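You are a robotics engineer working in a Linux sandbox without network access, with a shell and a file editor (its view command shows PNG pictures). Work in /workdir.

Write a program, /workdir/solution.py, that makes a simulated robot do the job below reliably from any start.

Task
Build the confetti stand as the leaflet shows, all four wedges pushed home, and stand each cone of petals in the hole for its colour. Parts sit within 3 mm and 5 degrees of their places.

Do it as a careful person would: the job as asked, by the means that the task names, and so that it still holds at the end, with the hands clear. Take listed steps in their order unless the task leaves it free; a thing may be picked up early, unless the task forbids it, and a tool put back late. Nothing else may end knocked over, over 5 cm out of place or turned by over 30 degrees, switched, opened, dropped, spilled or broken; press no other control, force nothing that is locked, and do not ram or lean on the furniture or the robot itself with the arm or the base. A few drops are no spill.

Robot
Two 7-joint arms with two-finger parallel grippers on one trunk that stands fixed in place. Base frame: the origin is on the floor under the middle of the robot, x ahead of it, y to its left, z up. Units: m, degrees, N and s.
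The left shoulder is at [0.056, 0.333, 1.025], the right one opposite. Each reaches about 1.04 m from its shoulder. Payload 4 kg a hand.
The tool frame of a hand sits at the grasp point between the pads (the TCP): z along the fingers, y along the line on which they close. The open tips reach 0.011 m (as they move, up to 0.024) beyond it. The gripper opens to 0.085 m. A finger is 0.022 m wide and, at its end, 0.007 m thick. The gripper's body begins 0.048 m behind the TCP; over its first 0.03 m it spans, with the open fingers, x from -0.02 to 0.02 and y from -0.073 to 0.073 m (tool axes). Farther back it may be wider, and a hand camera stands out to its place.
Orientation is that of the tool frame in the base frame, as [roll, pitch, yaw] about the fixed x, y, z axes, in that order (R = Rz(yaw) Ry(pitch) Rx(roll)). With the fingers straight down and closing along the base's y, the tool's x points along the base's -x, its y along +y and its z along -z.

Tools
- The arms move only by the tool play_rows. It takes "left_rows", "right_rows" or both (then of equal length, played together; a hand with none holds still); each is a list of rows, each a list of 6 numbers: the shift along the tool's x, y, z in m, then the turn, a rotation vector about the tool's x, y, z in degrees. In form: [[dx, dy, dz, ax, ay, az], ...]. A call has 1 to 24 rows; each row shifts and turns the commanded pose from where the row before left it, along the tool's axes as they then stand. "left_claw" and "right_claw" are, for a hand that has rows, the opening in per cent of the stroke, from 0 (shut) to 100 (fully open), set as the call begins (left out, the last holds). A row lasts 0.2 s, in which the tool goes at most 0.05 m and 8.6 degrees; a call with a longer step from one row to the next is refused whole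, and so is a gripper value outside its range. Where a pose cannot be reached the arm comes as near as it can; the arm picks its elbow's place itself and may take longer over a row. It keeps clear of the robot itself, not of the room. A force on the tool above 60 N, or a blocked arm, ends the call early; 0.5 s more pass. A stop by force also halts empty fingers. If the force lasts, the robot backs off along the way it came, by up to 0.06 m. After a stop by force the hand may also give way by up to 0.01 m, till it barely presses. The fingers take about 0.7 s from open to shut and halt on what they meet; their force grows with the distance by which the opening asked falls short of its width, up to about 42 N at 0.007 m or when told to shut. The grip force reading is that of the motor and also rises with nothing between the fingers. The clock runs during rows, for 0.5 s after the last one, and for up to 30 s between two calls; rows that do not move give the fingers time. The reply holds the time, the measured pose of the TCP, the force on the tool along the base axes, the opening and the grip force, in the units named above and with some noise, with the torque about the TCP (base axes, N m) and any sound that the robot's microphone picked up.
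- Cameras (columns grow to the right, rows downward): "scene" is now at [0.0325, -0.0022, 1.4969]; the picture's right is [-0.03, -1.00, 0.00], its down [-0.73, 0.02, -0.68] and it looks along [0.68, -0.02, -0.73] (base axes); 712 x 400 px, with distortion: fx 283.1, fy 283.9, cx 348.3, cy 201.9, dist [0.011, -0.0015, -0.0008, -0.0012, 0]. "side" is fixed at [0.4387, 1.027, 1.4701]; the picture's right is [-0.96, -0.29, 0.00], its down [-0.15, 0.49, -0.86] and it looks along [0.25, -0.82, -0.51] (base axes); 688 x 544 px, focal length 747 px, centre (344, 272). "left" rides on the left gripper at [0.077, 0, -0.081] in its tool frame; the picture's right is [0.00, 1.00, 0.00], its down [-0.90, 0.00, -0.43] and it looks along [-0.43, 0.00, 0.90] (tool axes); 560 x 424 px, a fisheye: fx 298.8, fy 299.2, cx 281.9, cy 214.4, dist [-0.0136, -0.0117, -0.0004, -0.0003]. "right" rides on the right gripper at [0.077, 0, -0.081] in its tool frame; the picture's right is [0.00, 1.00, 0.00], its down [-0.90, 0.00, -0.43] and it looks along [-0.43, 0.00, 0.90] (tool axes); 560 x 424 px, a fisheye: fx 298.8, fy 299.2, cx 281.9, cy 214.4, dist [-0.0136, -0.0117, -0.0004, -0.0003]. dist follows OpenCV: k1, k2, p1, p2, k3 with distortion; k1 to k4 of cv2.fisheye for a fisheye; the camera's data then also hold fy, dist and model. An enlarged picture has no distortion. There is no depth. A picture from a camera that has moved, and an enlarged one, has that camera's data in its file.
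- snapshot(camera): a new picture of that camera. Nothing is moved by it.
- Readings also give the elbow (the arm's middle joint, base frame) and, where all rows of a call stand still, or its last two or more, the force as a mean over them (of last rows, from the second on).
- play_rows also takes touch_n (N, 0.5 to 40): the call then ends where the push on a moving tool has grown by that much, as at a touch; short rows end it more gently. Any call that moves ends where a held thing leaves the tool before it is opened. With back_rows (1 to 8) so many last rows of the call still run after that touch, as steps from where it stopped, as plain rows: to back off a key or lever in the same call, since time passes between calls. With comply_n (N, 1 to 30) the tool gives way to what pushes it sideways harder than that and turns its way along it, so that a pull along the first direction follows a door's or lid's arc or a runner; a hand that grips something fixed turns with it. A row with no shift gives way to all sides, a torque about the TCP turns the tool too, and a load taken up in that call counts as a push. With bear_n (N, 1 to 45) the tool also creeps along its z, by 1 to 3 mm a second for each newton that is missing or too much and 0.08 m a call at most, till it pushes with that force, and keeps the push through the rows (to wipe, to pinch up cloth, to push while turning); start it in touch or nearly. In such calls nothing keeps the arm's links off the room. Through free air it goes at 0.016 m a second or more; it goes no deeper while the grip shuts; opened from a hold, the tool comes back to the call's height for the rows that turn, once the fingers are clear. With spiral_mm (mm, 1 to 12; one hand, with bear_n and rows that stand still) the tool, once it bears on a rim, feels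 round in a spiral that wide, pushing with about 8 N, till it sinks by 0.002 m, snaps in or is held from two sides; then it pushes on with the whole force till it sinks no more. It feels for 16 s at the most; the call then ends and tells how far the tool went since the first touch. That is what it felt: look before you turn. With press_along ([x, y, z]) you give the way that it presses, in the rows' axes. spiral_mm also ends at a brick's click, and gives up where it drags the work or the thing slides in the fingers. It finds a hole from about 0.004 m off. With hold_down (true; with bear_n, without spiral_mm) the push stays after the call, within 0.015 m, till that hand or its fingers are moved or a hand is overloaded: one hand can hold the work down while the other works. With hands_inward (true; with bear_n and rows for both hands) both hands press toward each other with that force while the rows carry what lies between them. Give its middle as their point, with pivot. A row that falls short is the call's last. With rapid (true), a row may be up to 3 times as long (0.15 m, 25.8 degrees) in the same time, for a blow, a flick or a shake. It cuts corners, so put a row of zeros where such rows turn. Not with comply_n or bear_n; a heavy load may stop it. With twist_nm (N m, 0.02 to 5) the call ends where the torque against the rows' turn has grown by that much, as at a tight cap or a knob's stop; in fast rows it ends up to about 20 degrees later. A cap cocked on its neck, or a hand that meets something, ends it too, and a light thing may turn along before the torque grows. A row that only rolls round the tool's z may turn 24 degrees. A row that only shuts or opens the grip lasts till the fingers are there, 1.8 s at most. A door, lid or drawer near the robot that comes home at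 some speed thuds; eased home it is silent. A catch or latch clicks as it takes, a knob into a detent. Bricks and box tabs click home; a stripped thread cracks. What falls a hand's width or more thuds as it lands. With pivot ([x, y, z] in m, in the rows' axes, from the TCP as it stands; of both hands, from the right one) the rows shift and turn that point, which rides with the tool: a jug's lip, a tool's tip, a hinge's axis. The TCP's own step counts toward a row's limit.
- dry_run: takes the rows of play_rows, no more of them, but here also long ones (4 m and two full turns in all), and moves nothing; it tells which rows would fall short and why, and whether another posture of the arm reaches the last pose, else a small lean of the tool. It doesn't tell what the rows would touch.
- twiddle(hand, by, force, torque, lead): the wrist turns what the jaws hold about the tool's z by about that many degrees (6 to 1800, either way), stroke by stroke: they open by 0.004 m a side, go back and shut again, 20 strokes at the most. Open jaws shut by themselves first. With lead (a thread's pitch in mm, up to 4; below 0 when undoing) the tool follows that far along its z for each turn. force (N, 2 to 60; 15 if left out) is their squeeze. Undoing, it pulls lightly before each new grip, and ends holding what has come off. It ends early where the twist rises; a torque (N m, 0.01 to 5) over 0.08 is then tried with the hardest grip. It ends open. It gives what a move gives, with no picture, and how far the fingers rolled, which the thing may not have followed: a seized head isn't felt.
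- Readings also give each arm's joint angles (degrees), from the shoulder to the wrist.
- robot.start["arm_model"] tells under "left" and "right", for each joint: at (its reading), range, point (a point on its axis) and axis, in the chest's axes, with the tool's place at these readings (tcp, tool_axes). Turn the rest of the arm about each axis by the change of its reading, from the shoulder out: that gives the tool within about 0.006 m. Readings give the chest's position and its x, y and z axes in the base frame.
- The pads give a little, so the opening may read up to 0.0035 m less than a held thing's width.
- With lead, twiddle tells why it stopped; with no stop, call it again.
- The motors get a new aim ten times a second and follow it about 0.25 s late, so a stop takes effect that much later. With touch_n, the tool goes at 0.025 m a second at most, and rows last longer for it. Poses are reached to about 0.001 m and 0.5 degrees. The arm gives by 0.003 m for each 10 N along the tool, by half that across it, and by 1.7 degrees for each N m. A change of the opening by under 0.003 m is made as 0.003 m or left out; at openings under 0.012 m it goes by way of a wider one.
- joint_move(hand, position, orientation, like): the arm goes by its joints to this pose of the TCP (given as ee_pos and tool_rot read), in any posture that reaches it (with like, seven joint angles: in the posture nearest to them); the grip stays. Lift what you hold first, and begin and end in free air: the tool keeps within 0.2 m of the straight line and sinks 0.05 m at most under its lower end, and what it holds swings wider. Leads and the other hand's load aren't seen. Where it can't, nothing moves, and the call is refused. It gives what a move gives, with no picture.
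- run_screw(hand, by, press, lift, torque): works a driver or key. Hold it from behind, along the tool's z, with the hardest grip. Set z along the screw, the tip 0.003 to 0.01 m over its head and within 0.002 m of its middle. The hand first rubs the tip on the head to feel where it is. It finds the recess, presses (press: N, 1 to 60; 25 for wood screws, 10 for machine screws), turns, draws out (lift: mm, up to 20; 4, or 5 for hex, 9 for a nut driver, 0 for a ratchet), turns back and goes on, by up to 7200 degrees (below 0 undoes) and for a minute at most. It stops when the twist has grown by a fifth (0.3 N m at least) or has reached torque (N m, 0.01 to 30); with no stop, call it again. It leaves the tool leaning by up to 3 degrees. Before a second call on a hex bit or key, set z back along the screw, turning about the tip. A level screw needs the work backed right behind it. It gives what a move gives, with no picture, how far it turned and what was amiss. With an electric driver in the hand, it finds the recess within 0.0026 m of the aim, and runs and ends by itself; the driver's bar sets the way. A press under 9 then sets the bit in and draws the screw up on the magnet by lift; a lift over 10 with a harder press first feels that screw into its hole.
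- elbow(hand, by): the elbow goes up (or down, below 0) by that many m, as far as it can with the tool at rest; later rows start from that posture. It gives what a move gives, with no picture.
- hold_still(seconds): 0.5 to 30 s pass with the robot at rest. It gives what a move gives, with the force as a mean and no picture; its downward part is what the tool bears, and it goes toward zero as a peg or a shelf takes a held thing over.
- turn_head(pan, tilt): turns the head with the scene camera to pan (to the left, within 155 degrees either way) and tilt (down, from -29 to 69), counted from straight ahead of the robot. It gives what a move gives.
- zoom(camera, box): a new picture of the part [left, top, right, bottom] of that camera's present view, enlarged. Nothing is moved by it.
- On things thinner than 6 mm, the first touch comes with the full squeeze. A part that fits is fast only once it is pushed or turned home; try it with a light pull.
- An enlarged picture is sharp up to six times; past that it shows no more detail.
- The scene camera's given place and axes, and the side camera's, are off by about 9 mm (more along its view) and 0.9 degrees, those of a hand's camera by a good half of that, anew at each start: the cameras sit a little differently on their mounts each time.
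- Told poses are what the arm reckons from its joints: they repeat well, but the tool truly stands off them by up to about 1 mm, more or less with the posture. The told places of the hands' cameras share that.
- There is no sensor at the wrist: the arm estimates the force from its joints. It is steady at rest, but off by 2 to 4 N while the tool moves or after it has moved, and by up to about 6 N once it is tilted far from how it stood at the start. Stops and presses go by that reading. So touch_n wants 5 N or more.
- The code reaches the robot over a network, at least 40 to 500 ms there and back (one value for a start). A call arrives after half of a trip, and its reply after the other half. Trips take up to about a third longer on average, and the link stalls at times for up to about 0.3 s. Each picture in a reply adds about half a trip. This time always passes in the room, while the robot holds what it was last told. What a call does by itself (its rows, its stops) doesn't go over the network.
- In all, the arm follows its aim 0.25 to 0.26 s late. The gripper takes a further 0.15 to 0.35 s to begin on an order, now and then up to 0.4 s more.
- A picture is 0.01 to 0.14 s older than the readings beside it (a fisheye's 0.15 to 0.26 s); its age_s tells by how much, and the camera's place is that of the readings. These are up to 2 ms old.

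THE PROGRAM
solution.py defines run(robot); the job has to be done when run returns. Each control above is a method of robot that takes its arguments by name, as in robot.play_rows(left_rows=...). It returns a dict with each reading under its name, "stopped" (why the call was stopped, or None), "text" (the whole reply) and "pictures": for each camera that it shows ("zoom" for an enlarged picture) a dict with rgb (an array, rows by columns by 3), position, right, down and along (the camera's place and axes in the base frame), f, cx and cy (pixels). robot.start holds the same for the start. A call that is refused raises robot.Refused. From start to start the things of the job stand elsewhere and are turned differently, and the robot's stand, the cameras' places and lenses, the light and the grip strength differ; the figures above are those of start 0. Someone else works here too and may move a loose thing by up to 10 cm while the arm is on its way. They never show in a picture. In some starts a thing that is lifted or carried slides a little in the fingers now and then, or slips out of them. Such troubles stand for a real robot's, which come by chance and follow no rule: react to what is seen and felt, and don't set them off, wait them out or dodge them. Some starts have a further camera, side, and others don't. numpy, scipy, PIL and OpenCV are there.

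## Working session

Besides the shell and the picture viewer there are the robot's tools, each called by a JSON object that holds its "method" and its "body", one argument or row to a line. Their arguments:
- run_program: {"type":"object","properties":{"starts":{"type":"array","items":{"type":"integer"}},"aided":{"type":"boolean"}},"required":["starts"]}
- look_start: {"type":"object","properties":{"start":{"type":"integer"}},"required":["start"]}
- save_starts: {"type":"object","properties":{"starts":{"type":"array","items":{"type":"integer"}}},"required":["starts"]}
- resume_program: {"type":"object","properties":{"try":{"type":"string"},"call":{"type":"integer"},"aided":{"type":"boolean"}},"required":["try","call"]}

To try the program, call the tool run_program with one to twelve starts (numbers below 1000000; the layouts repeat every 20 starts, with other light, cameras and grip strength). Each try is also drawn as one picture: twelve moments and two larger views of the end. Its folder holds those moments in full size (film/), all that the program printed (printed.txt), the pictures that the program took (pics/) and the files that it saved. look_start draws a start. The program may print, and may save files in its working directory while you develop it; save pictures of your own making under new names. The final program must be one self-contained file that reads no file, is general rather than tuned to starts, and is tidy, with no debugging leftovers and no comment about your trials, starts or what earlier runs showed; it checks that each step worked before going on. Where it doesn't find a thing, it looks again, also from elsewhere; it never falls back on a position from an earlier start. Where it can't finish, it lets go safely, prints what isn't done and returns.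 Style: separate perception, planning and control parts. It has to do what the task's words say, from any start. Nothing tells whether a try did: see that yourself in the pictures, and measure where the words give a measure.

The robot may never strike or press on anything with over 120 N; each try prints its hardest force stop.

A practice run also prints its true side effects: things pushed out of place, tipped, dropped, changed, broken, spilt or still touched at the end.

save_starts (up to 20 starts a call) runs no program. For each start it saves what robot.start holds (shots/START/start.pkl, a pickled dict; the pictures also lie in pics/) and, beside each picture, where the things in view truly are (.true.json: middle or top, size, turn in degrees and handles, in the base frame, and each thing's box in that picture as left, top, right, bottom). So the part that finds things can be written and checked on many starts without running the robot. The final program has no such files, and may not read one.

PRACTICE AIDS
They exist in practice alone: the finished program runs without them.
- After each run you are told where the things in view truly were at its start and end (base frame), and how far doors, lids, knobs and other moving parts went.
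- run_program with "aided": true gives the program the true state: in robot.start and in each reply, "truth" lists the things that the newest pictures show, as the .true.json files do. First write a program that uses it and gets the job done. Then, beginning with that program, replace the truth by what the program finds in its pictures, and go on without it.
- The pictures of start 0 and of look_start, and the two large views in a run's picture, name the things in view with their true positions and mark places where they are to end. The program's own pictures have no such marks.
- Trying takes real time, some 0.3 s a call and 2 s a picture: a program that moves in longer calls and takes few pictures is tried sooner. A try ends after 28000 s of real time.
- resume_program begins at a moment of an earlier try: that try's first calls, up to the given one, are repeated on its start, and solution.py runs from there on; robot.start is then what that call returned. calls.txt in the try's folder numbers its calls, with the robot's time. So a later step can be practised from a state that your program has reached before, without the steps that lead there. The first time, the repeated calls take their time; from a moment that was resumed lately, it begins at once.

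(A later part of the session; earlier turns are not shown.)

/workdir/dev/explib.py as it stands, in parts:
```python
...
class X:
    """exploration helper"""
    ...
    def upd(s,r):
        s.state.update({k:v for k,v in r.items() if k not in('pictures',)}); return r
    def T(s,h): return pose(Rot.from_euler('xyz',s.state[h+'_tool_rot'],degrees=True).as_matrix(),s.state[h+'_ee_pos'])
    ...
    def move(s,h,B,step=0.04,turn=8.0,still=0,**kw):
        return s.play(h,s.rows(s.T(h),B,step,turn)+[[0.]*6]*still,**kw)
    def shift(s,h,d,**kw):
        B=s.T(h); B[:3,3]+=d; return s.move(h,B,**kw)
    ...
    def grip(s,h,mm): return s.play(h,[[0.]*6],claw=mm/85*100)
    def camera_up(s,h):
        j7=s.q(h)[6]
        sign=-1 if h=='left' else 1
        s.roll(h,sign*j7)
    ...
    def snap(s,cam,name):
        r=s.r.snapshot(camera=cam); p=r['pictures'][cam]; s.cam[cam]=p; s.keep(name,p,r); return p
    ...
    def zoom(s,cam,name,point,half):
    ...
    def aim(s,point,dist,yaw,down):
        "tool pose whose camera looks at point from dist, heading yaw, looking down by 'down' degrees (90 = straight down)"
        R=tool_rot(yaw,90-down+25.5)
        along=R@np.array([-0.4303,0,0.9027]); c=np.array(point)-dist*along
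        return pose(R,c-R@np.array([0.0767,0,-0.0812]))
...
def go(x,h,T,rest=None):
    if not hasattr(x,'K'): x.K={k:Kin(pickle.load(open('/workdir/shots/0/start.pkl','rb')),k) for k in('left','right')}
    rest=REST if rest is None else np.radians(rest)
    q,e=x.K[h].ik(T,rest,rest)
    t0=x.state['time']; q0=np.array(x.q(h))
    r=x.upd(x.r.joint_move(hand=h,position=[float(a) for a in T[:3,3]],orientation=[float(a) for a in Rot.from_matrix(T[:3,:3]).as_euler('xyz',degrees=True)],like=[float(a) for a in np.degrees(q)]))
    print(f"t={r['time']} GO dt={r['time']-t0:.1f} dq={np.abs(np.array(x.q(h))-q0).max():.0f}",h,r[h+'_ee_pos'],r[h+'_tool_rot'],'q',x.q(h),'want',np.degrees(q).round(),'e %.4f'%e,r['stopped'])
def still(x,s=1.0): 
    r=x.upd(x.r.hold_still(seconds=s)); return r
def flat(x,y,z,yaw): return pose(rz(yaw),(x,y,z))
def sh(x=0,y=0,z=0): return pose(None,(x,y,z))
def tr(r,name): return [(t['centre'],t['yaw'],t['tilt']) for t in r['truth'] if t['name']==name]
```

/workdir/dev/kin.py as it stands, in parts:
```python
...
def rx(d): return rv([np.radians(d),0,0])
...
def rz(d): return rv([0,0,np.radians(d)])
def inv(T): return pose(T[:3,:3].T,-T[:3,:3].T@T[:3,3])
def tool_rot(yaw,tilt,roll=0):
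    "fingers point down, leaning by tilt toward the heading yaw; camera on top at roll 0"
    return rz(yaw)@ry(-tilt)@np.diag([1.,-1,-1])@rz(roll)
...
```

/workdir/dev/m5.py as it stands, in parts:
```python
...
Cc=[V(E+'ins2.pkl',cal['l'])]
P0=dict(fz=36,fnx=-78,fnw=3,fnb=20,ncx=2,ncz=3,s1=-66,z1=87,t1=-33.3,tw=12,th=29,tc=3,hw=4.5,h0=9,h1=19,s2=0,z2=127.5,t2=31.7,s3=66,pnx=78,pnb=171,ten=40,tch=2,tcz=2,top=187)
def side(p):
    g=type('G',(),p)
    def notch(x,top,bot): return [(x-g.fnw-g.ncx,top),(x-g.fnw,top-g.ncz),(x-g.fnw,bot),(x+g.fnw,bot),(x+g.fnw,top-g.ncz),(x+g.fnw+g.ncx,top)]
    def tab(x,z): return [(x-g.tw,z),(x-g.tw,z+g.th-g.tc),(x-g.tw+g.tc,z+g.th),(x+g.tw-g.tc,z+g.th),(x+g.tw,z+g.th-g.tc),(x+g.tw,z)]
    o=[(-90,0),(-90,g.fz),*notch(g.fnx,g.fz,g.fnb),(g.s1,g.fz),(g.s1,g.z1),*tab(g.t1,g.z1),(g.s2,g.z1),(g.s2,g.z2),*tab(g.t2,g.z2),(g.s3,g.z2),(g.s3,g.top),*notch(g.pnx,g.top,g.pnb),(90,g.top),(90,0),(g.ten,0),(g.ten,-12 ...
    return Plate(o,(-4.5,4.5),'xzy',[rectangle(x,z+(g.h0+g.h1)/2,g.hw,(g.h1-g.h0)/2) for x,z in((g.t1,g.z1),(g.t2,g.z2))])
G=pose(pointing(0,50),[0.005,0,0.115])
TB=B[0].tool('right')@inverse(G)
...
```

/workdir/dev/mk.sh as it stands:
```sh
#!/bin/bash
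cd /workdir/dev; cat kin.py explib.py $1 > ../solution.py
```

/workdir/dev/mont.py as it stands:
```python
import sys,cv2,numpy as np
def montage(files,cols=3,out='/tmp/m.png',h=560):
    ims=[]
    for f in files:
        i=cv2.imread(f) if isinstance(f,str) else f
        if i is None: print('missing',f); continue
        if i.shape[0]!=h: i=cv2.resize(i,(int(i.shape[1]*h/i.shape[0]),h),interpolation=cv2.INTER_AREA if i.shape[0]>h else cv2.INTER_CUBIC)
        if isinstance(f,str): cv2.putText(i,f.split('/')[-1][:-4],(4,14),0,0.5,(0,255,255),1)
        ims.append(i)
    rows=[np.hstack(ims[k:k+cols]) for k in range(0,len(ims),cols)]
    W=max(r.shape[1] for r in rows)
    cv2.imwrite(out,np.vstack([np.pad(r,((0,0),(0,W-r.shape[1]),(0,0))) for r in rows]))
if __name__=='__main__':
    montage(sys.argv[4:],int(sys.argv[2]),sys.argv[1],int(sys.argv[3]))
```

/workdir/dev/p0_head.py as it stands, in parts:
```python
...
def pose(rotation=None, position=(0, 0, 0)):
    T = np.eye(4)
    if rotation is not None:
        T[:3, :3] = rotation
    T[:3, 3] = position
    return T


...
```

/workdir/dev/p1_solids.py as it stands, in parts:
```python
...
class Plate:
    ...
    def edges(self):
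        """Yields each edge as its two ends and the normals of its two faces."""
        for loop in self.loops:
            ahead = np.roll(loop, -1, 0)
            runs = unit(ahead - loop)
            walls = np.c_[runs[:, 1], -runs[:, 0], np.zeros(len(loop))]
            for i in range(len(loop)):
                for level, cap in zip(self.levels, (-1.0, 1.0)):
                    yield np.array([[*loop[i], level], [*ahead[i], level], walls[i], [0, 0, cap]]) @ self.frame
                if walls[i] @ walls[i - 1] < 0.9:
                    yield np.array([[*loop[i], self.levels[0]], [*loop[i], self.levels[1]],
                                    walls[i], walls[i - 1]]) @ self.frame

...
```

View /tmp/a.png

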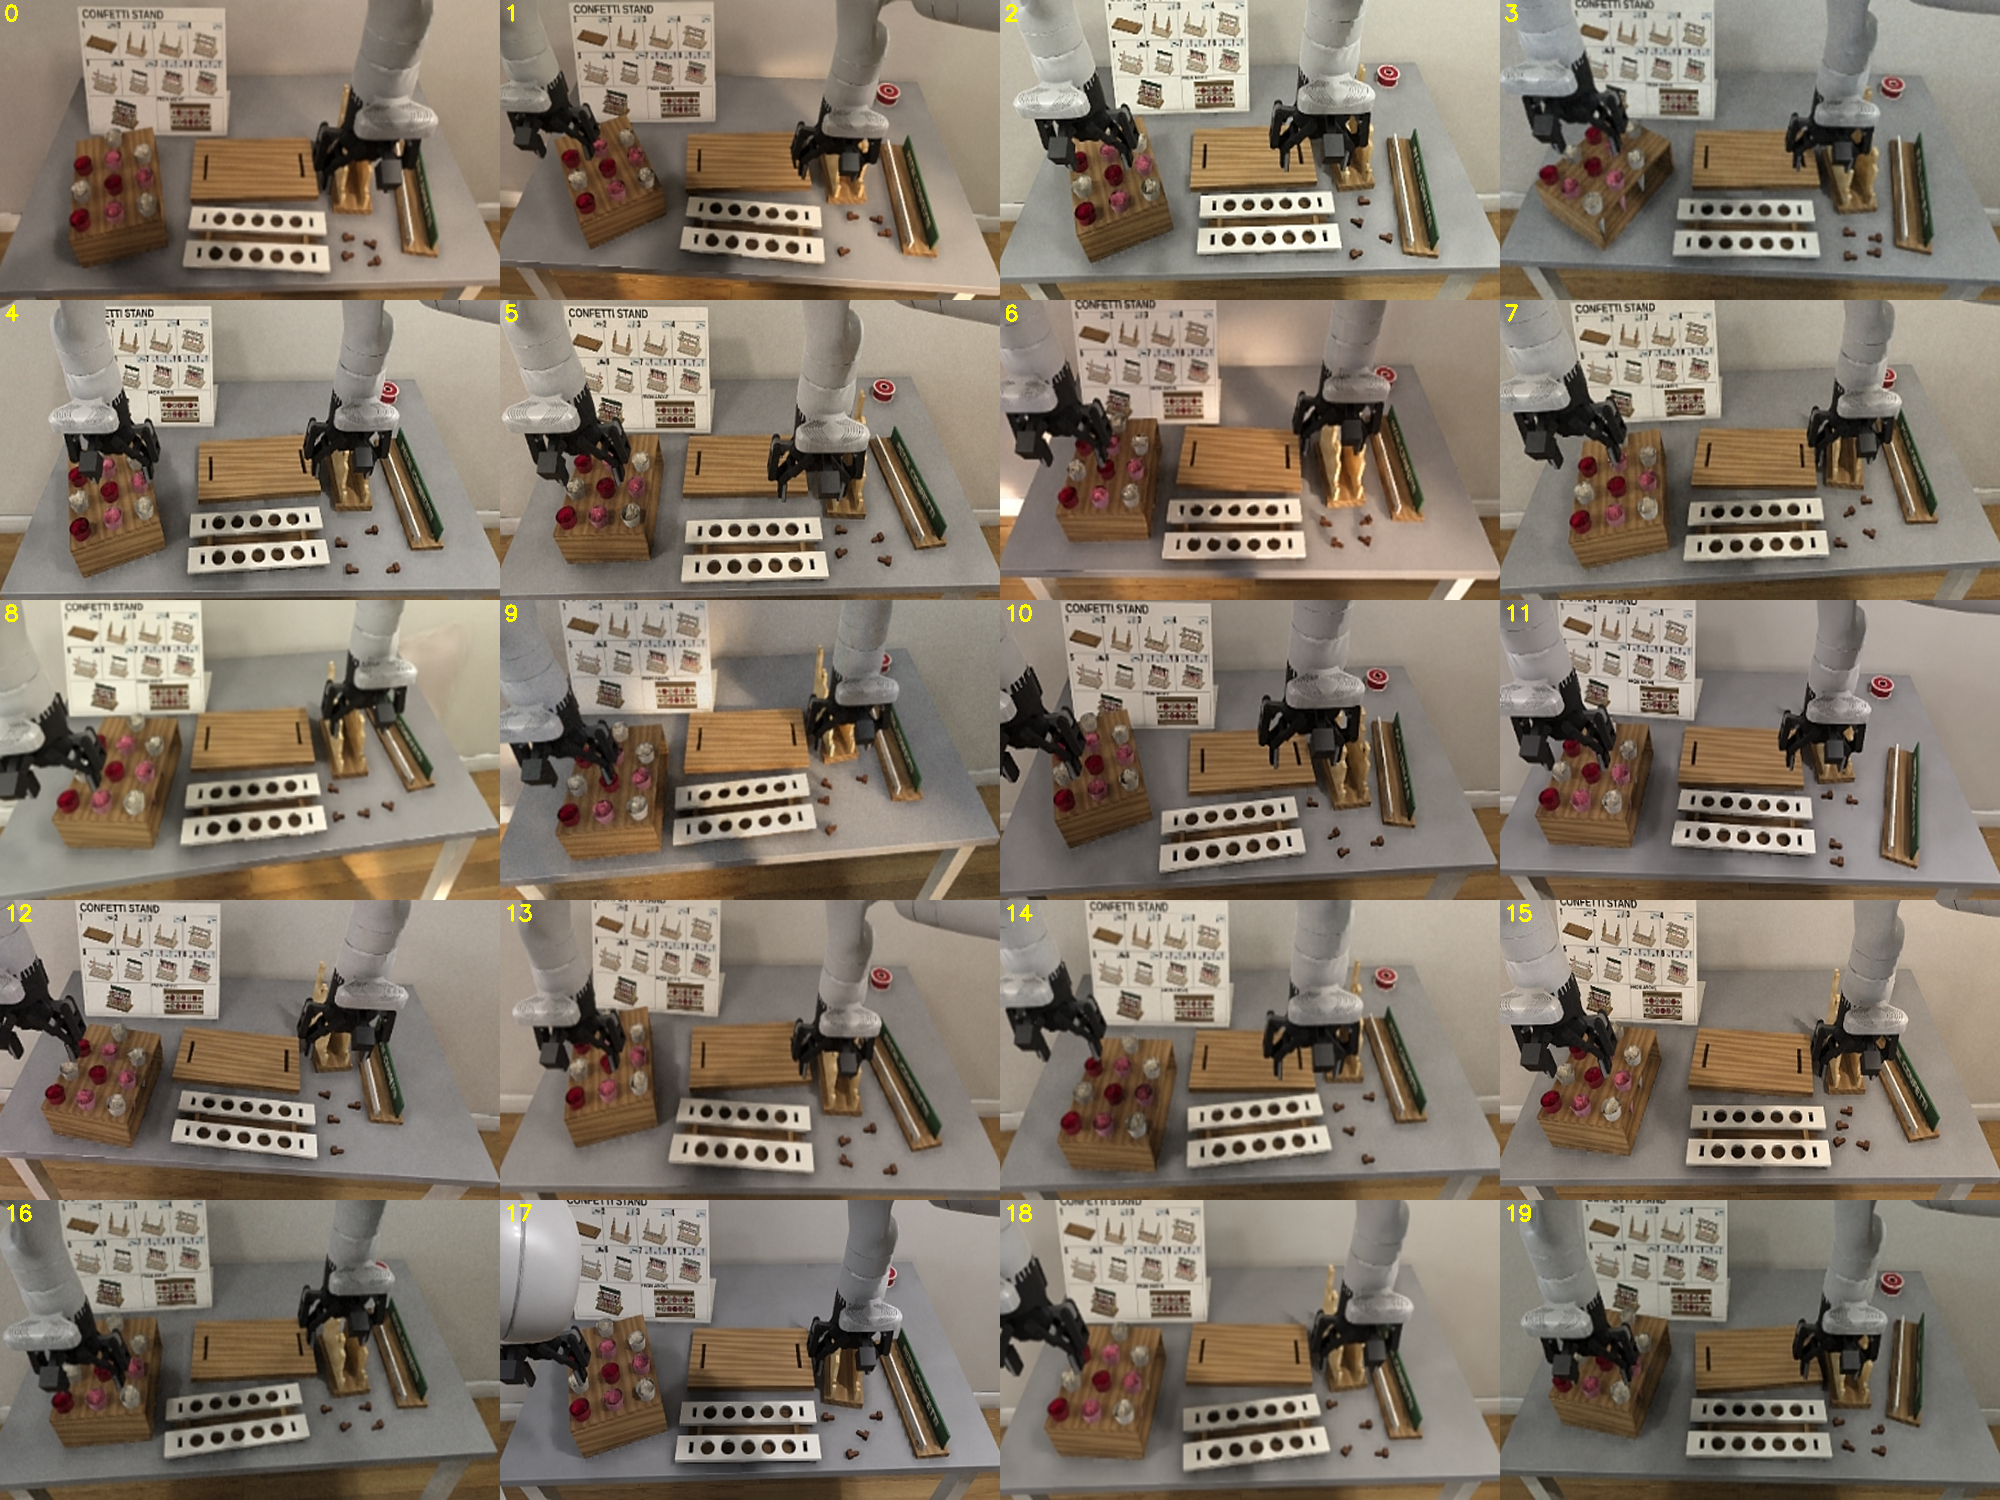

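View /tmp/b.png

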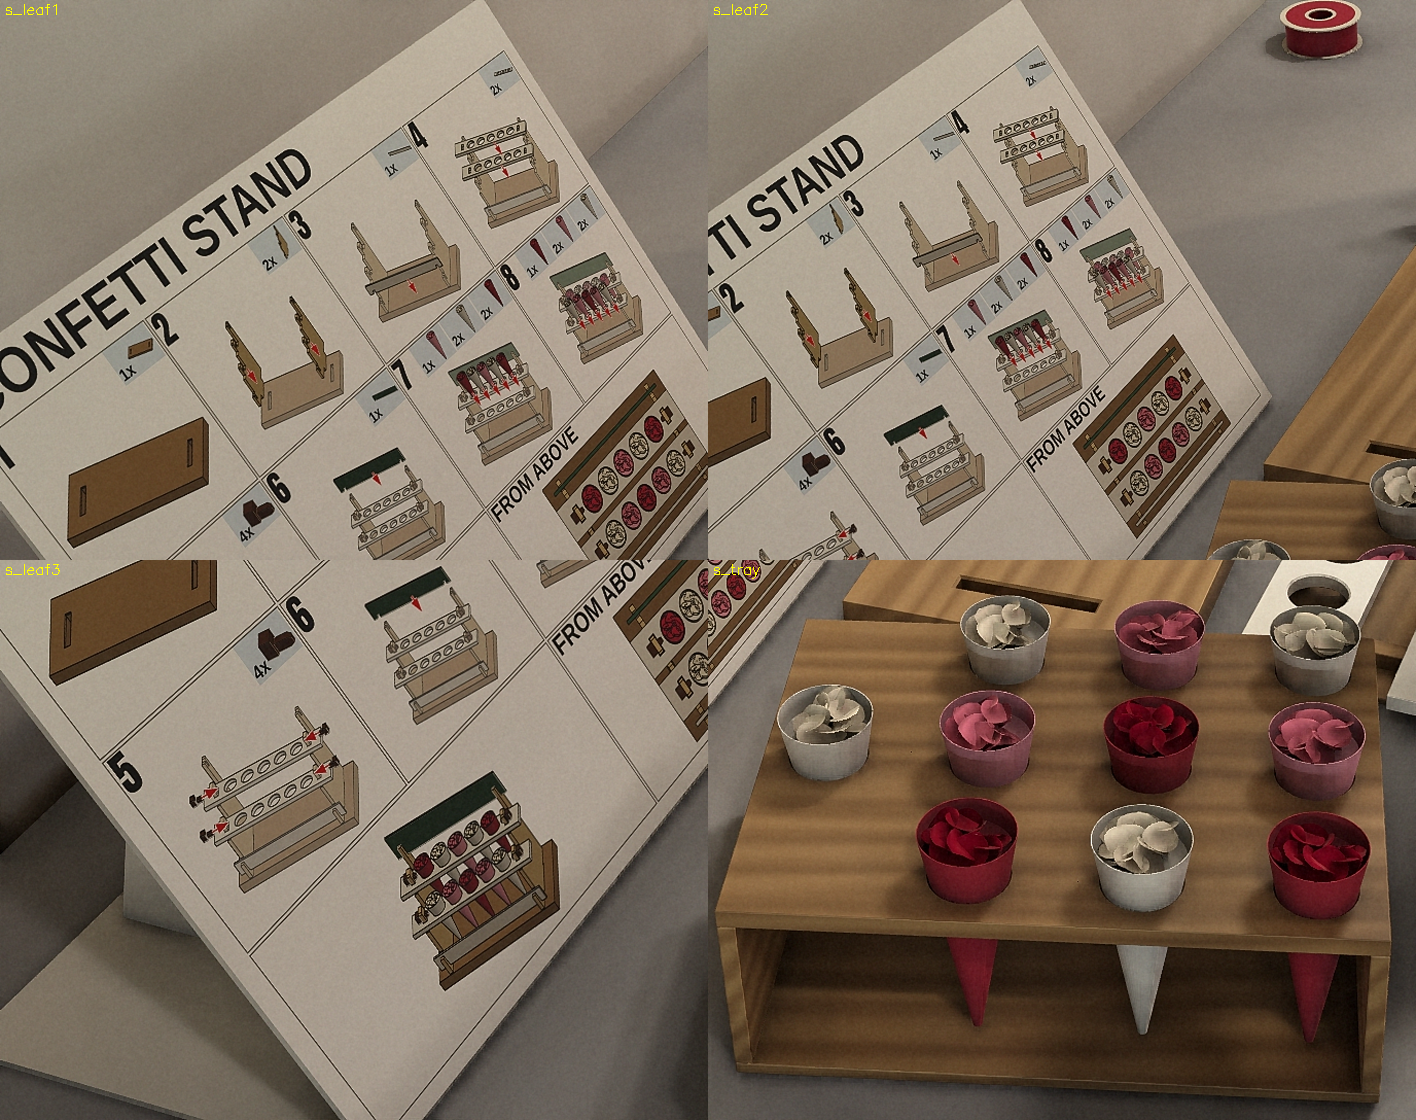

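```bash
cd /workdir/dev; sed -i 's/if walls\[i\] @ walls\[i - 1\] < 0.9:/if walls[i] @ walls[i - 1] < 0.97:/' p1_solids.py; rm /tmp/a.png /tmp/b.png; python3 m5.py 2>&1 | tail -12
```

```text
    out=[np.sum((v.proj(apply(T,sh.points[i]),Tc)-m)*n,1) for (v,Tc,sh,T),(i,m,n,b) in zip(model(x),ms)]
                                                                                           ~~~~~^^^
  File "/workdir/dev/m5.py", line 21, in model
    sh=PShape([side(p)],cnt,0.8); T=flat(0.74,-0.25,0.758,-4)@nudge(x[:6]*MM); T2=TB@nudge(x[6:12]*MM); T3=flat(0.7775,-0.154,0.762,0)@nudge(x[12:18]*MM)
  File "/workdir/dev/m3.py", line 17, in __init__
    c=counts[0]; i=np.repeat(np.arange(len(E)),c); t=np.concatenate([(np.arange(k)+.5)/k for k in c])[:,None]
                   ~~~~~~~~~^^^^^^^^^^^^^^^^^^^^^
    return _wrapfunc(a, 'repeat', repeats, axis=axis)
    return bound(*args, **kwds)
ValueError: operands could not be broadcast together with shape (142,) (144,)
```

```bash
cd /workdir/dev; sed -i 's/< 0.97:\n                    yield np.array(\[\[\*loop/X/' p1_solids.py; sed -i "s/^    g=type('G',(),p)/    p=dict(p); p['tch']=p['tcz']=max(0.5,p['tch']); p['ncx']=max(1.2,p['ncx']); p['ncz']=np.clip(p['ncz'],1.5,4); g=type('G',(),p)/" m5.py; python3 m5.py 2>&1 | tail -12
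```

```text
R 8 n 9280 mad 0.688
R 5 n 9199 mad 0.578
[-0.581 -0.112 -0.208 -7.23  -3.375  1.593 -0.149 -0.526 -1.046  1.371 -0.039  9.475 -2.108 -0.903 -2.499 -5.581 -1.501 16.376]
R 8 n 9310 mad 0.416
R 6 n 9233 mad 0.341
R 5 n 9216 mad 0.284
R 4 n 9195 mad 0.259
R 3 n 9144 mad 0.239
R 3 n 9142 mad 0.233
[[-0.714  0.871  1.342 -0.385  0.599 -5.347]
 [-0.357  0.493  0.656  1.015 -0.697 -0.146]
 [-2.021  0.013 -0.765 -1.357  0.246  6.055]] {'fz': 35.71, 'fnx': -78.02, 'fnw': 2.93, 'fnb': 19.7, 'ncx': 2.02, 'ncz': 2.89, 's1': -66.0, 'z1': 85.86, 't1': -33.81, 'tw': 11.86, 'th': 29.0, 'tc': 2.89, 'hw': 4.58, 'h0': 8.73, 'h1': 18.66, 's2': -0.66, 'z2': 125.99, 't2': 31.21, 's3': 66.41, 'pnx': 78.11, 'pnb': 169.39, 'ten': 39.87, 'tch': 1.81, 'tcz': 2.0, 'top': 185.01}
```

```bash
cd /workdir/dev; sed -i 's/-12+g.tcz/-g.td+g.tcz/g; s/,-12)/,-g.td)/g; s/top=187)/top=185,td=14)/; s/z1=87/z1=86/; s/z2=127.5/z2=126/; s/t1=-33.3/t1=-34/; s/t2=31.7/t2=31/; s/pnb=171/pnb=169/; s/s2=0,/s2=-1,/; s/-0.25,0.758/-0.25,0.760/; s/\[0.005,0,0.115\]/[0.005,0,0.113]/' m5.py; python3 m5.py 2>&1 | tail -5
```

```text
R 3 n 9215 mad 0.231
R 3 n 9213 mad 0.228
[[-0.707  0.863 -0.666 -0.552  0.428 -5.295]
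 [-0.349  0.467 -1.363  0.748 -0.908 -0.011]
 [-2.021  0.009 -0.776 -1.478  0.135  6.104]] {'fz': 35.73, 'fnx': -78.02, 'fnw': 2.93, 'fnb': 19.7, 'ncx': 2.02, 'ncz': 2.89, 's1': -66.0, 'z1': 85.88, 't1': -33.8, 'tw': 11.86, 'th': 29.01, 'tc': 2.89, 'hw': 4.58, 'h0': 8.73, 'h1': 18.66, 's2': -0.65, 'z2': 126.0, 't2': 31.22, 's3': 66.41, 'pnx': 78.11, 'pnb': 169.4, 'ten': 39.88, 'tch': 1.85, 'tcz': 2.0, 'top': 185.02, 'td': 14.02}
```

```bash
cd /workdir/dev; cat > e4.py <<'E'
def go2(x,h,T):
    try: go(x,h,T); return True
    except x.r.Refused as e: print('REFUSED',e); return False
def err(x,h,B):
    D=inv(B)@x.T(h); return (B[:3,:3]@D[:3,3]*1000).round(1),np.degrees(B[:3,:3]@Rot.from_matrix(D[:3,:3]).as_rotvec()).round(2)
def run(robot):
    x=X(robot)
    for h in('left','right'):
        B=x.T(h); B[2,3]=1.08; x.move(h,B); x.camera_up(h)
    go2(x,'left',pose(tool_rot(0,20),[0.4,0.6,1.1])); go2(x,'right',pose(tool_rot(0,20),[0.4,-0.6,1.1]))
    x.upd(robot.turn_head(pan=0,tilt=43)); x.snap('scene','scene')
    for n,p,hh in(('tray',[0.68,0.35,0.8],0.2),('rack',[0.74,-0.28,0.82],0.16),('holder',[0.7,-0.44,0.76],0.2),('carrier',[0.575,-0.02,0.76],0.2),('leaf',[0.98,0.3,0.85],0.25)): x.zoom('scene','s_'+n,p,hh)
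    for i,(yaw,down) in enumerate([(0,80),(-40,50),(-80,55)]):
        go2(x,'left',x.aim([0.68,0.35,0.82],0.36,yaw,down)); still(x,1.5); x.zoom('left',f'tray{i}',[0.68,0.35,0.81],0.2)
        if i==1: x.zoom('left','cone1',[0.63,0.387,0.84],0.05)
    go2(x,'left',x.aim([0.98,0.3,0.85],0.42,0,35)); still(x,1.5); x.zoom('left','leaf',[0.98,0.3,0.85],0.28)
    # cone grip
    c=np.array([0.56,0.37,0.857]); R=tool_rot(-20,35); B=pose(R,c)@sh(z=-0.008)
    x.grip('left',56); go2(x,'left',sh(z=0.12)@B); x.move('left',B,step=0.015); still(x); x.move('left',B)
    x.zoom('left','cone_at',c,0.05)
    for g in (45,42,39): 
        x.grip('left',g); still(x,0.5); x.zoom('left',f'cone_g{g}',c,0.05)
    x.shift('left',[0,0,0.03],step=0.005); x.shift('left',[0,0,0.12],step=0.015); still(x)
    x.zoom('left','cone_up',c+[0,0,0.12],0.08); x.zoom('scene','s_cone_up',c+[0,0,0.11],0.08); print(tr(x.state,'confetti cone'))
    x.move('left',sh(z=0.002)@B,step=0.01); x.grip('left',56); x.shift('left',[0,0,0.15],step=0.03)
    x.zoom('scene','s_cone_back',c,0.08)
    go2(x,'left',pose(tool_rot(0,20),[0.55,0.35,1.1]))
    for i,(p,d,yaw,down,hh) in enumerate([([0.7,-0.44,0.76],0.36,0,80,0.2),([0.7,-0.44,0.76],0.33,20,50,0.2),([0.74,-0.28,0.78],0.36,0,65,0.15),([0.575,-0.02,0.76],0.3,60,50,0.2),([0.575,-0.02,0.76],0.32,0,75,0.2)]):
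        go2(x,'right',x.aim(p,d,yaw,down)); still(x,1.5); x.zoom('right',f'fix{i}',p,hh)
    # settling
    B=pose(tool_rot(0,25),[0.65,-0.3,1.05]); go2(x,'right',B)
    for d in ([0,0.1,0],[0.05,0,-0.05],[0,-0.05,0.03]):
        B=sh(*d)@B; x.move('right',B,verbose=False); print('arrived',*err(x,'right',B))
        for k in range(3): still(x,0.5); print('  still',*err(x,'right',B))
        for k in range(4): x.move('right',B,verbose=False); print('  corr',*err(x,'right',B))
    go2(x,'left',x.aim([0.6,-0.15,1.04],0.3,-90,25)); still(x,1.5)
    H=flat(0.6,-0.15,1.02,0)
    for name,S,top in(('rail',flat(0.702,-0.416,0.746,-9),0.030),('sign',flat(0.694,-0.466,0.746,-9),0.052)):
        G=pose(tool_rot(0,25),[-0.01,0,0.042 if name=='rail' else 0.05])
        x.grip('right',25)
        x.move('right',sh(z=0.27)@S@G); x.move('right',sh(z=0.08)@S@G); still(x)
        x.move('right',S@G,step=0.01); x.grip('right',0)
        x.shift('right',[0,0,0.03],step=0.005); x.shift('right',[0,0,0.24],step=0.025)
        x.move('right',H@G,step=0.025); still(x)
        x.zoom('left',name,(H@[0,0,0.02,1])[:3],0.17)
        for s in(-1,1): x.zoom('left',name+f'_end{s}',(H@[s*0.135,0,0.02,1])[:3],0.035)
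        x.move('right',sh(z=0.27)@S@G,step=0.025); x.move('right',sh(z=0.02)@S@G,step=0.025); still(x); x.move('right',sh(z=0.0)@S@G,step=0.002,touch_n=6)
        x.grip('right',25); x.shift('right',[0,0,0.27])
    # wedge, by the leaning corner grip
    W=flat(0.58,-0.251,0.74,92); G=pose(rz(-90)@tool_rot(0,35),[0.009,0,0.009])@sh(z=-0.0235)
    print((W@G).round(3))
    x.grip('right',24); x.move('right',sh(z=0.2)@W@G); x.move('right',sh(z=0.02)@W@G); still(x); x.zoom('right','wedge_pre',W[:3,3],0.035)
    x.move('right',W@G,step=0.005); still(x); x.move('right',W@G); x.zoom('right','wedge_at',W[:3,3],0.035); x.grip('right',0); x.zoom('right','wedge_in',W[:3,3],0.035)
    x.shift('right',[0,0,0.28],step=0.025); H=flat(0.6,-0.10,1.04,92); x.move('right',H@G); still(x)
    x.zoom('right','wedge_held',H[:3,3],0.035); x.zoom('left','wedge_l0',H[:3,3],0.03)
    H=flat(0.6,-0.10,1.04,150); x.move('right',H@G); still(x); x.zoom('left','wedge_l1',H[:3,3],0.03)
    x.move('right',sh(z=0.25)@W@G); x.move('right',sh(z=0.0005)@W@G,step=0.02); x.grip('right',24); x.shift('right',[0,0,0.25])
    # shelf
    S=flat(0.532,-0.019,0.763,-4); G=pose(tool_rot(90,10),[0,-0.075,0.006])
    go2(x,'left',x.aim([0.55,0.1,1.05],0.3,-60,30))
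    x.grip('right',70); x.move('right',sh(y=-0.1,z=0.12)@S@G); x.move('right',sh(z=0.03)@S@G); x.move('right',S@G,step=0.01); x.grip('right',0); x.zoom('right','shelf_in',S[:3,3],0.15)
    x.shift('right',[0,0,0.03],step=0.005); x.shift('right',[0.02,-0.1,0.1]); 
    H=flat(0.58,-0.10,1.04,0)@pose(rx(70)); x.move('right',H@G); still(x)
    x.zoom('left','shelf_under',(H@[0,0.1,0,1])[:3],0.1); x.zoom('left','shelf_slot',(H@[0,0.135,0,1])[:3],0.035)
E
./mk.sh e4.py
```

```text
(no output)
```

{"method": "run_program", "body": {
  "starts": [0],
  "aided": true
}}

```text
start 0: the program ran to its end; ended at 284 s after 167 calls; force stops 0; side effects: stand cone broken; stand shelf is still touched; picture: runs/007_start0/film.png
truly, at the start (base frame, m): stand base middle [0.778, -0.018, 0.751], turned -90.0 degrees; stand side middle [0.74, -0.25, 0.845], turned -94.0 degrees; stand side middle [0.735, -0.309, 0.845], turned -94.0 degrees; front rail middle [0.702, -0.416, 0.761], turned -9.0 degrees; sign board middle [0.694, -0.466, 0.772], turned -9.0 degrees; cone shelf middle [0.532, -0.019, 0.758], turned -94.0 degrees; locking wedge middle [0.536, -0.241, 0.747], turned 102.0 degrees; locking wedge middle [0.52, -0.298, 0.747], turned -76.0 degrees; cone shelf middle [0.618, -0.025, 0.758], turned -94.0 degrees; locking wedge middle [0.58, -0.251, 0.747], turned 92.0 degrees; locking wedge middle [0.564, -0.299, 0.747], turned -114.0 degrees; confetti cone middle [0.63, 0.387, 0.802], turned -77.0 degrees; confetti cone middle [0.717, 0.334, 0.802], turned -27.0 degrees; confetti cone middle [0.56, 0.37, 0.802], turned 23.0 degrees; confetti cone middle [0.663, 0.247, 0.802], turned 73.0 degrees; confetti cone middle [0.787, 0.35,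 0.802], turned 123.0 degrees
truly, at the end (base frame, m): stand base middle [0.778, -0.018, 0.751], turned -90.0 degrees; stand side middle [0.74, -0.25, 0.845], turned -94.0 degrees; stand side middle [0.735, -0.309, 0.845], turned -94.0 degrees; front rail middle [0.703, -0.416, 0.761], turned -9.0 degrees; sign board middle [0.694, -0.466, 0.772], turned -9.0 degrees; cone shelf middle [0.579, -0.096, 1.037], turned -89.0 degrees; locking wedge middle [0.536, -0.241, 0.747], turned 102.0 degrees; locking wedge middle [0.52, -0.298, 0.747], turned -76.0 degrees; cone shelf middle [0.618, -0.025, 0.758], turned -94.0 degrees; locking wedge middle [0.582, -0.253, 0.747], turned 92.0 degrees; locking wedge middle [0.564, -0.299, 0.747], turned -114.0 degrees; confetti cone middle [0.63, 0.387, 0.802], turned -77.0 degrees; confetti cone middle [0.717, 0.334, 0.802], turned -26.0 degrees; confetti cone middle [0.56, 0.372, 0.801], turned 22.0 degrees; confetti cone middle [0.663, 0.247, 0.802], turned 73.0 degrees; confetti cone middle [0.787, 0.351, 0.802], turned 124.0 degrees
8.3, 43.9, 20.5, 128.0, 12.9, -24.8, -29.4] F [-1.4, -1.9, 9.2] gap 0.012 41.6 None []
t=245.1 right [0.5667, -0.2414, 1.047] [-179.3, -34.6, 1.5] q [16.8, 8.0, 3.8, 108.4, 10.8, 30.0, -19.1] F [0.6, -0.1, 1.7] gap 0.012 41.5 None []
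t=246.5 right [0.5862, -0.0915, 1.0667] [179.9, -34.9, 1.8] q [36.3, 17.1, 3.6, 92.6, 24.8, 42.3, -45.7] F [-0.3, -0.7, -0.4] gap 0.012 42.2 None []
t=250.8 right [0.5853, -0.1076, 1.0682] [179.8, -35.0, 60.4] q [-25.8, 29.4, -54.7, 87.0, 2.2, 47.0, 40.1] F [2.4, 0.5, 1.5] gap 0.012 41.6 None []
t=254.8 right [0.566, -0.2427, 1.018] [-179.8, -35.0, 1.8] q [8.0, 10.2, -6.5, 112.1, 19.3, 24.5, -27.4] F [0.2, -0.2, 0.0] gap 0.012 42.0 None []
t=258.0 right [0.5663, -0.2432, 0.7704] [179.7, -35.1, 2.2] q [36.0, 46.2, 30.8, 128.4, 24.7, -27.3, -43.9] F [0.5, 0.2, 3.6] gap 0.012 42.0 None []
t=259.1 right [0.5662, -0.2433, 0.7693] [179.6, -35.1, 2.2] q [36.0, 46.4, 30.9, 128.4, 24.6, -27.5, -43.9] F [0.3, 0.6, 2.0] gap 0.0236 0.1 None []
t=261.9 right [0.5661, -0.244, 1.0174] [179.6, -35.1, 2.2] q [7.7, 10.2, -7.0, 112.2, 20.7, 24.6, -28.5] F [0.1, 0.4, 0.5] gap 0.0236 0.1 None []
t=264.9 GO dt=3.0 dq=49 left [0.4572, 0.2608, 1.1167] [179.9, -85.6, -59.7] q [-85.1, 82.1, -106.7, 127.1, 22.2, 20.0, 50.8] want [ -85.   82. -107.  127.   23.   20.   50.] e 0.0000 None
t=267.0 right [0.5663, -0.2436, 1.0186] [179.6, -35.1, 2.2] q [7.6, 10.1, -7.1, 112.1, 20.6, 24.7, -28.4] F [0.0, 0.3, -0.9] gap 0.0704 0.2 None []
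t=269.8 right [0.527, -0.1937, 0.8886] [180.0, -10.2, 86.0] q [-18.8, 40.5, -46.9, 94.6, 23.9, 53.2, 52.6] F [2.3, -0.2, 1.2] gap 0.0704 0.0 None []
t=271.9 right [0.5263, -0.0948, 0.7989] [-179.9, -9.9, 85.9] q [-1.3, 49.4, -38.2, 93.7, 29.4, 42.5, 39.6] F [1.3, 0.9, -1.2] gap 0.0704 0.1 None []
t=273.9 right [0.5276, -0.0929, 0.7695] [-179.9, -9.9, 85.9] q [0.1, 52.2, -36.0, 94.2, 31.0, 39.0, 38.6] F [2.0, -1.0, -0.1] gap 0.0704 0.1 None []
t=275.8 right [0.5267, -0.093, 0.7694] [-179.9, -9.9, 85.8] q [0.1, 52.1, -36.1, 94.4, 30.9, 38.9, 38.6] F [0.7, 0.2, 0.1] gap 0.056 41.3 None []
t=278.6 right [0.5261, -0.0938, 0.7985] [-179.8, -9.8, 85.8] q [-0.9, 49.4, -37.9, 93.7, 29.2, 42.5, 39.5] F [1.6, -0.3, -0.7] gap 0.056 41.4 None []
t=280.0 right [0.546, -0.1936, 0.8982] [-179.9, -10.1, 85.9] q [-17.3, 41.3, -45.7, 89.8, 22.8, 56.6, 54.3] F [1.6, 0.8, -0.3] gap 0.056 41.7 None []
t=282.4 right [0.5799, -0.1315, 0.9718] [179.6, -79.9, 90.3] q [-46.0, 84.3, -79.9, 87.3, -1.4, 48.8, 94.3] F [2.3, 3.5, 0.6] gap 0.056 41.7 None []
```

```bash
cd /workdir/dev; cut -c1-210 ../runs/007_start0/printed.txt | sed -n '10,62p'; cut -c1-210 ../runs/007_start0/printed.txt | tail -26 | head -12
```

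```text
t=50.0 GO dt=9.8 dq=175 left [0.7032, 0.2998, 1.0017] [-179.4, -80.4, -0.5] q [5.9, 37.8, 1.1, 127.2, -5.5, -65.4, 0.9] want [  6.  38.   1. 127.  -5. -66.   1.] e 0.0000 None
t=53.6 left [0.7033, 0.3, 1.0019] [-179.3, -80.4, -0.5] q [5.8, 37.8, 1.1, 127.2, -5.5, -65.4, 0.9] F [-0.7, -2.2, -1.1] gap 0.0564 0.0 None []
t=58.9 GO dt=5.3 dq=89 left [0.5553, 0.3712, 0.9835] [179.8, -35.0, -19.8] q [-45.9, 17.1, -35.3, 114.2, -23.3, 23.9, 53.3] want [-46.  17. -35. 114. -23.  24.  53.] e 0.0000 None
t=61.0 left [0.5562, 0.3724, 0.8633] [-179.7, -34.8, -20.1] q [-44.9, 34.4, -38.0, 123.1, -21.7, -0.6, 59.2] F [2.4, -2.7, -1.0] gap 0.0564 0.0 None []
t=63.4 left [0.5552, 0.3717, 0.8635] [179.8, -35.0, -19.8] q [-45.6, 34.7, -38.7, 123.3, -21.6, -0.6, 59.2] F [0.8, -3.2, -0.4] gap 0.0564 0.1 None []
t=64.8 left [0.5553, 0.3717, 0.8634] [179.8, -35.0, -19.8] q [-45.6, 34.7, -38.7, 123.2, -21.6, -0.6, 59.2] F [0.7, -3.2, -0.5] gap 0.0452 0.2 None []
t=67.3 left [0.5553, 0.3717, 0.8634] [179.8, -35.0, -19.8] q [-45.6, 34.7, -38.7, 123.2, -21.6, -0.6, 59.2] F [0.7, -3.2, -0.4] gap 0.0424 0.0 None []
t=69.8 left [0.5552, 0.3718, 0.8635] [179.8, -35.0, -19.8] q [-45.6, 34.7, -38.7, 123.2, -21.6, -0.6, 59.2] F [1.0, -3.4, -0.4] gap 0.0408 4.4 None []
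t=71.6 left [0.5553, 0.3715, 0.8673] [179.9, -35.2, -20.0] q [-45.9, 34.2, -39.1, 123.3, -21.6, -0.4, 59.1] F [-0.6, -3.7, -1.4] gap 0.0388 0.0 stopped in row 1 (left hand): the held thing left the tool; the co
t=73.8 left [0.5541, 0.3717, 0.9878] [179.9, -35.2, -20.0] q [-47.5, 16.8, -37.0, 114.1, -22.4, 24.2, 52.6] F [0.0, -1.5, -1.0] gap 0.0388 0.1 None []
[([0.63, 0.387, 0.802], -77.0, 0), ([0.717, 0.334, 0.802], -26.0, 0), ([0.56, 0.371, 0.801], 23.0, 1), ([0.663, 0.247, 0.802], 73.0, 0), ([0.787, 0.35, 0.802], 124.0, 0)]
t=79.0 left [0.5558, 0.3717, 0.866] [179.9, -35.2, -20.0] q [-45.9, 34.5, -39.0, 123.2, -20.2, -0.4, 57.9] F [1.0, -2.0, 0.3] gap 0.0388 0.6 None []
t=80.3 left [0.5559, 0.3717, 0.8659] [179.9, -35.2, -20.0] q [-45.9, 34.5, -39.0, 123.2, -20.2, -0.5, 57.9] F [1.2, -1.7, 0.1] gap 0.0556 0.0 None []
t=82.3 left [0.5563, 0.3722, 1.0165] [179.9, -35.2, -20.0] q [-45.8, 13.7, -34.1, 110.8, -23.3, 30.2, 51.9] F [0.7, -2.0, 0.2] gap 0.0556 0.1 None []
t=85.6 GO dt=3.3 dq=49 left [0.5504, 0.3502, 1.1006] [-179.9, -20.2, -0.1] q [-5.2, 10.1, -2.5, 88.7, -0.6, 61.1, 3.2] want [-3. 10.  0. 89. -1. 61.  4.] e 0.0000 None
t=88.6 GO dt=3.0 dq=45 right [0.6223, -0.4394, 1.0038] [-179.9, -35.4, -0.3] q [-25.4, 19.0, -12.2, 103.6, -11.6, 23.8, 24.1] want [-26.  19. -13. 104. -11.  24.  24.] e 0.0000 None
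t=95.3 GO dt=4.6 dq=67 right [0.5401, -0.4977, 0.9093] [180.0, -65.4, 20.0] q [-92.7, 66.3, -66.6, 125.6, 46.0, -8.9, 33.5] want [-93.  66. -66. 125.  49.  -9.  31.] e 0.0000 None
t=103.8 GO dt=6.4 dq=116 right [0.6022, -0.2794, 0.9951] [179.7, -50.7, 0.0] q [23.3, 14.5, 16.7, 126.0, -17.5, -10.6, 9.5] want [ 23.  14.  17. 126. -15. -10.   7.] e 0.0000 None
t=110.6 GO dt=4.7 dq=74 right [0.4994, -0.1506, 0.8865] [-179.9, -65.5, 60.0] q [-49.7, 61.9, -54.9, 132.1, 56.5, -22.0, 25.4] want [-50.  62. -55. 132.  56. -22.  26.] e 0.0000 None
t=120.1 GO dt=7.4 dq=146 right [0.4865, -0.0196, 0.9575] [-179.8, -40.3, -0.1] q [95.7, 32.0, 60.6, 113.8, 1.9, 19.1, -48.5] want [ 96.  32.  61. 114.   1.  19. -48.] e 0.0000 None
t=127.2 GO dt=5.0 dq=92 right [0.6504, -0.3002, 1.0505] [179.9, -24.8, -0.1] q [3.8, 22.1, 0.3, 83.2, 1.9, 50.0, -4.6] want [ 4. 22. -0. 84.  2. 49. -5.] e 0.0000 None
arrived [-0.4 -0.3 -0.6] [-0.  -0.2 -0.1]
  still [-0.6  0.1 -0.1] [ 0.09 -0.2   0.04]
  still [-0.6  0.1 -0.2] [ 0.09 -0.2   0.04]
  still [-0.6  0.1 -0.2] [ 0.09 -0.2   0.04]
  corr [-0.1  0.1 -0.4] [ 0.09 -0.2   0.04]
  corr [ 0.2  0.2 -0.3] [0.09 0.3  0.04]
  corr [ 0.2 -0.   0.6] [-0.36 -0.2   0.03]
  corr [-0.2 -0.1 -0.4] [ 0.09 -0.2   0.04]
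arrived [-0.4 -0.4  0.1] [0.09 0.4  0.04]
  still [-0.4 -0.4  0.1] [0.09 0.3  0.04]
  still [-0.4 -0.4  0.1] [0.09 0.3  0.04]
  still [-0.4 -0.4  0.1] [0.09 0.3  0.04]
  corr [ 0.2  0.2 -0.4] [ 0.09 -0.1   0.04]
  corr [0.5 0.3 0.1] [ 0.09 -0.2   0.04]
  corr [-0.4 -0.4  0.1] [-0.36  0.3   0.03]
  corr [-0.6  0.4  0.4] [0.09 0.3  0.04]
arrived [-0.3 -0.4 -0.2] [ 0.18 -0.2   0.08]
  still [-0.4 -0.3 -0.7] [ 0.09 -0.2   0.04]
  still [-0.4 -0.3 -0.6] [ 0.09 -0.2   0.04]
  still [-0.4 -0.3 -0.6] [ 0.09 -0.2   0.04]
  corr [ 0.7 -0.3  0.5] [ 0.09 -0.2   0.04]
  corr [ 0.1  0.8 -0. ] [ 0.09 -0.1  -0.56]
  corr [ 0.2 -0.4 -0.3] [0.09 0.4  0.04]
  corr [-1.1 -0.1 -0.2] [-0.36 -0.1   0.03]
t=155.8 GO dt=5.8 dq=90 left [0.5999, 0.0399, 1.0909] [-7.4, -89.7, 97.4] q [-35.8, 85.4, -92.6, 84.1, -1.4, 41.6, 85.8] want [-36.  86. -93.  84.  -1.  42.  86.] e 0.0000 None
t=159.3 right [0.6991, -0.2502, 1.0296] [179.6, -25.1, 0.2] q [9.3, 29.9, 0.5, 74.7, 5.0, 50.7, -11.1] F [-0.8, 0.3, 0.7] gap 0.0248 0.1 None []
t=161.6 right [0.6927, -0.4134, 1.0582] [179.9, -25.2, -8.8] q [-6.3, 28.0, 1.6, 72.7, -0.1, 54.2, -1.2] F [0.4, -0.1, -0.3] gap 0.0248 0.0 None []
t=164.0 right [0.6922, -0.4146, 0.8689] [-179.6, -25.0, -9.0] q [-7.2, 39.2, 0.8, 90.7, -0.9, 25.2, -0.5] F [-0.4, 0.0, -0.9] gap 0.0248 0.1 None []
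t=167.9 right [0.6916, -0.4146, 0.7883] [179.9, -25.0, -9.3] q [-6.2, 46.9, 1.7, 93.8, -0.9, 14.4, -1.3] F [0.6, 0.3, 0.3] gap 0.0248 0.0 None []
t=169.3 right [0.6914, -0.4147, 0.7882] [179.9, -24.9, -9.3] q [-6.2, 46.9, 1.8, 93.8, -0.9, 14.4, -1.4] F [0.6, 0.4, 0.3] gap 0.0048 39.4 None []
t=171.3 right [0.6914, -0.4148, 0.818] [179.9, -24.9, -9.3] q [-6.2, 43.8, 1.9, 93.0, -0.9, 18.3, -1.4] F [1.6, -0.3, -1.0] gap 0.0048 39.8 None []
t=174.7 right [0.6915, -0.414, 1.0576] [179.9, -24.9, -9.3] q [-5.7, 28.0, 2.5, 72.7, -0.5, 54.5, -1.5] F [-0.6, -1.0, 0.5] gap 0.0048 38.7 None []
[[ 0.819  0.035  0.573  0.566]
 [ 0.029 -0.999  0.02  -0.242]
 [ 0.574  0.    -0.819  0.768]
 [ 0.     0.     0.     1.   ]]
t=229.7 right [0.684, -0.4644, 1.0665] [179.8, -24.6, -9.2] q [-11.6, 28.1, 2.3, 70.7, -3.2, 56.7, 5.4] F [1.2, -0.1, -0.2] gap 0.0248 0.1 None []
t=232.4 right [0.5668, -0.2423, 0.9677] [-179.7, -35.2, 1.6] q [22.3, 14.4, 10.5, 117.9, 15.4, 13.7, -25.1] F [0.0, -0.4, 1.8] gap 0.0248 0.1 None []
t=234.8 right [0.5658, -0.2429, 0.7891] [179.8, -35.1, 2.4] q [28.7, 40.7, 20.6, 128.2, 12.6, -22.0, -27.9] F [1.6, -0.5, 0.4] gap 0.0248 0.0 None []
t=238.1 right [0.5663, -0.2426, 0.7702] [179.7, -35.2, 2.3] q [29.4, 44.2, 21.4, 128.2, 12.4, -25.4, -28.9] F [-1.7, -0.9, 4.2] gap 0.0252 0.5 None []
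t=240.4 right [0.5667, -0.2426, 0.7701] [-179.9, -35.0, 1.9] q [28.9, 44.1, 20.9, 128.0, 12.6, -25.1, -29.2] F [-2.6, -1.2, 8.1] gap 0.0252 1.1 None []
t=241.8 right [0.566, -0.2439, 0.7703] [-179.5, -34.8, 1.4] q [28.3, 43.9, 20.5, 128.0, 12.9, -24.8, -29.4] F [-1.4, -1.9, 9.2] gap 0.012 41.6 None []
t=245.1 right [0.5667, -0.2414, 1.047] [-179.3, -34.6, 1.5] q [16.8, 8.0, 3.8, 108.4, 10.8, 30.0, -19.1] F [0.6, -0.1, 1.7] gap 0.012 41.5 None []
t=246.5 right [0.5862, -0.0915, 1.0667] [179.9, -34.9, 1.8] q [36.3, 17.1, 3.6, 92.6, 24.8, 42.3, -45.7] F [-0.3, -0.7, -0.4] gap 0.012 42.2 None []
```

```bash
cd /workdir/dev; R=../runs/007_start0; python3 mont.py /tmp/a.png 4 420 $R/x_cone1.png $R/x_cone_at.png $R/x_cone_g45.png $R/x_cone_g42.png $R/x_cone_g39.png $R/x_cone_up.png $R/x_s_cone_up.png $R/x_s_cone_back.png && echo ok
```

```text
ok
```

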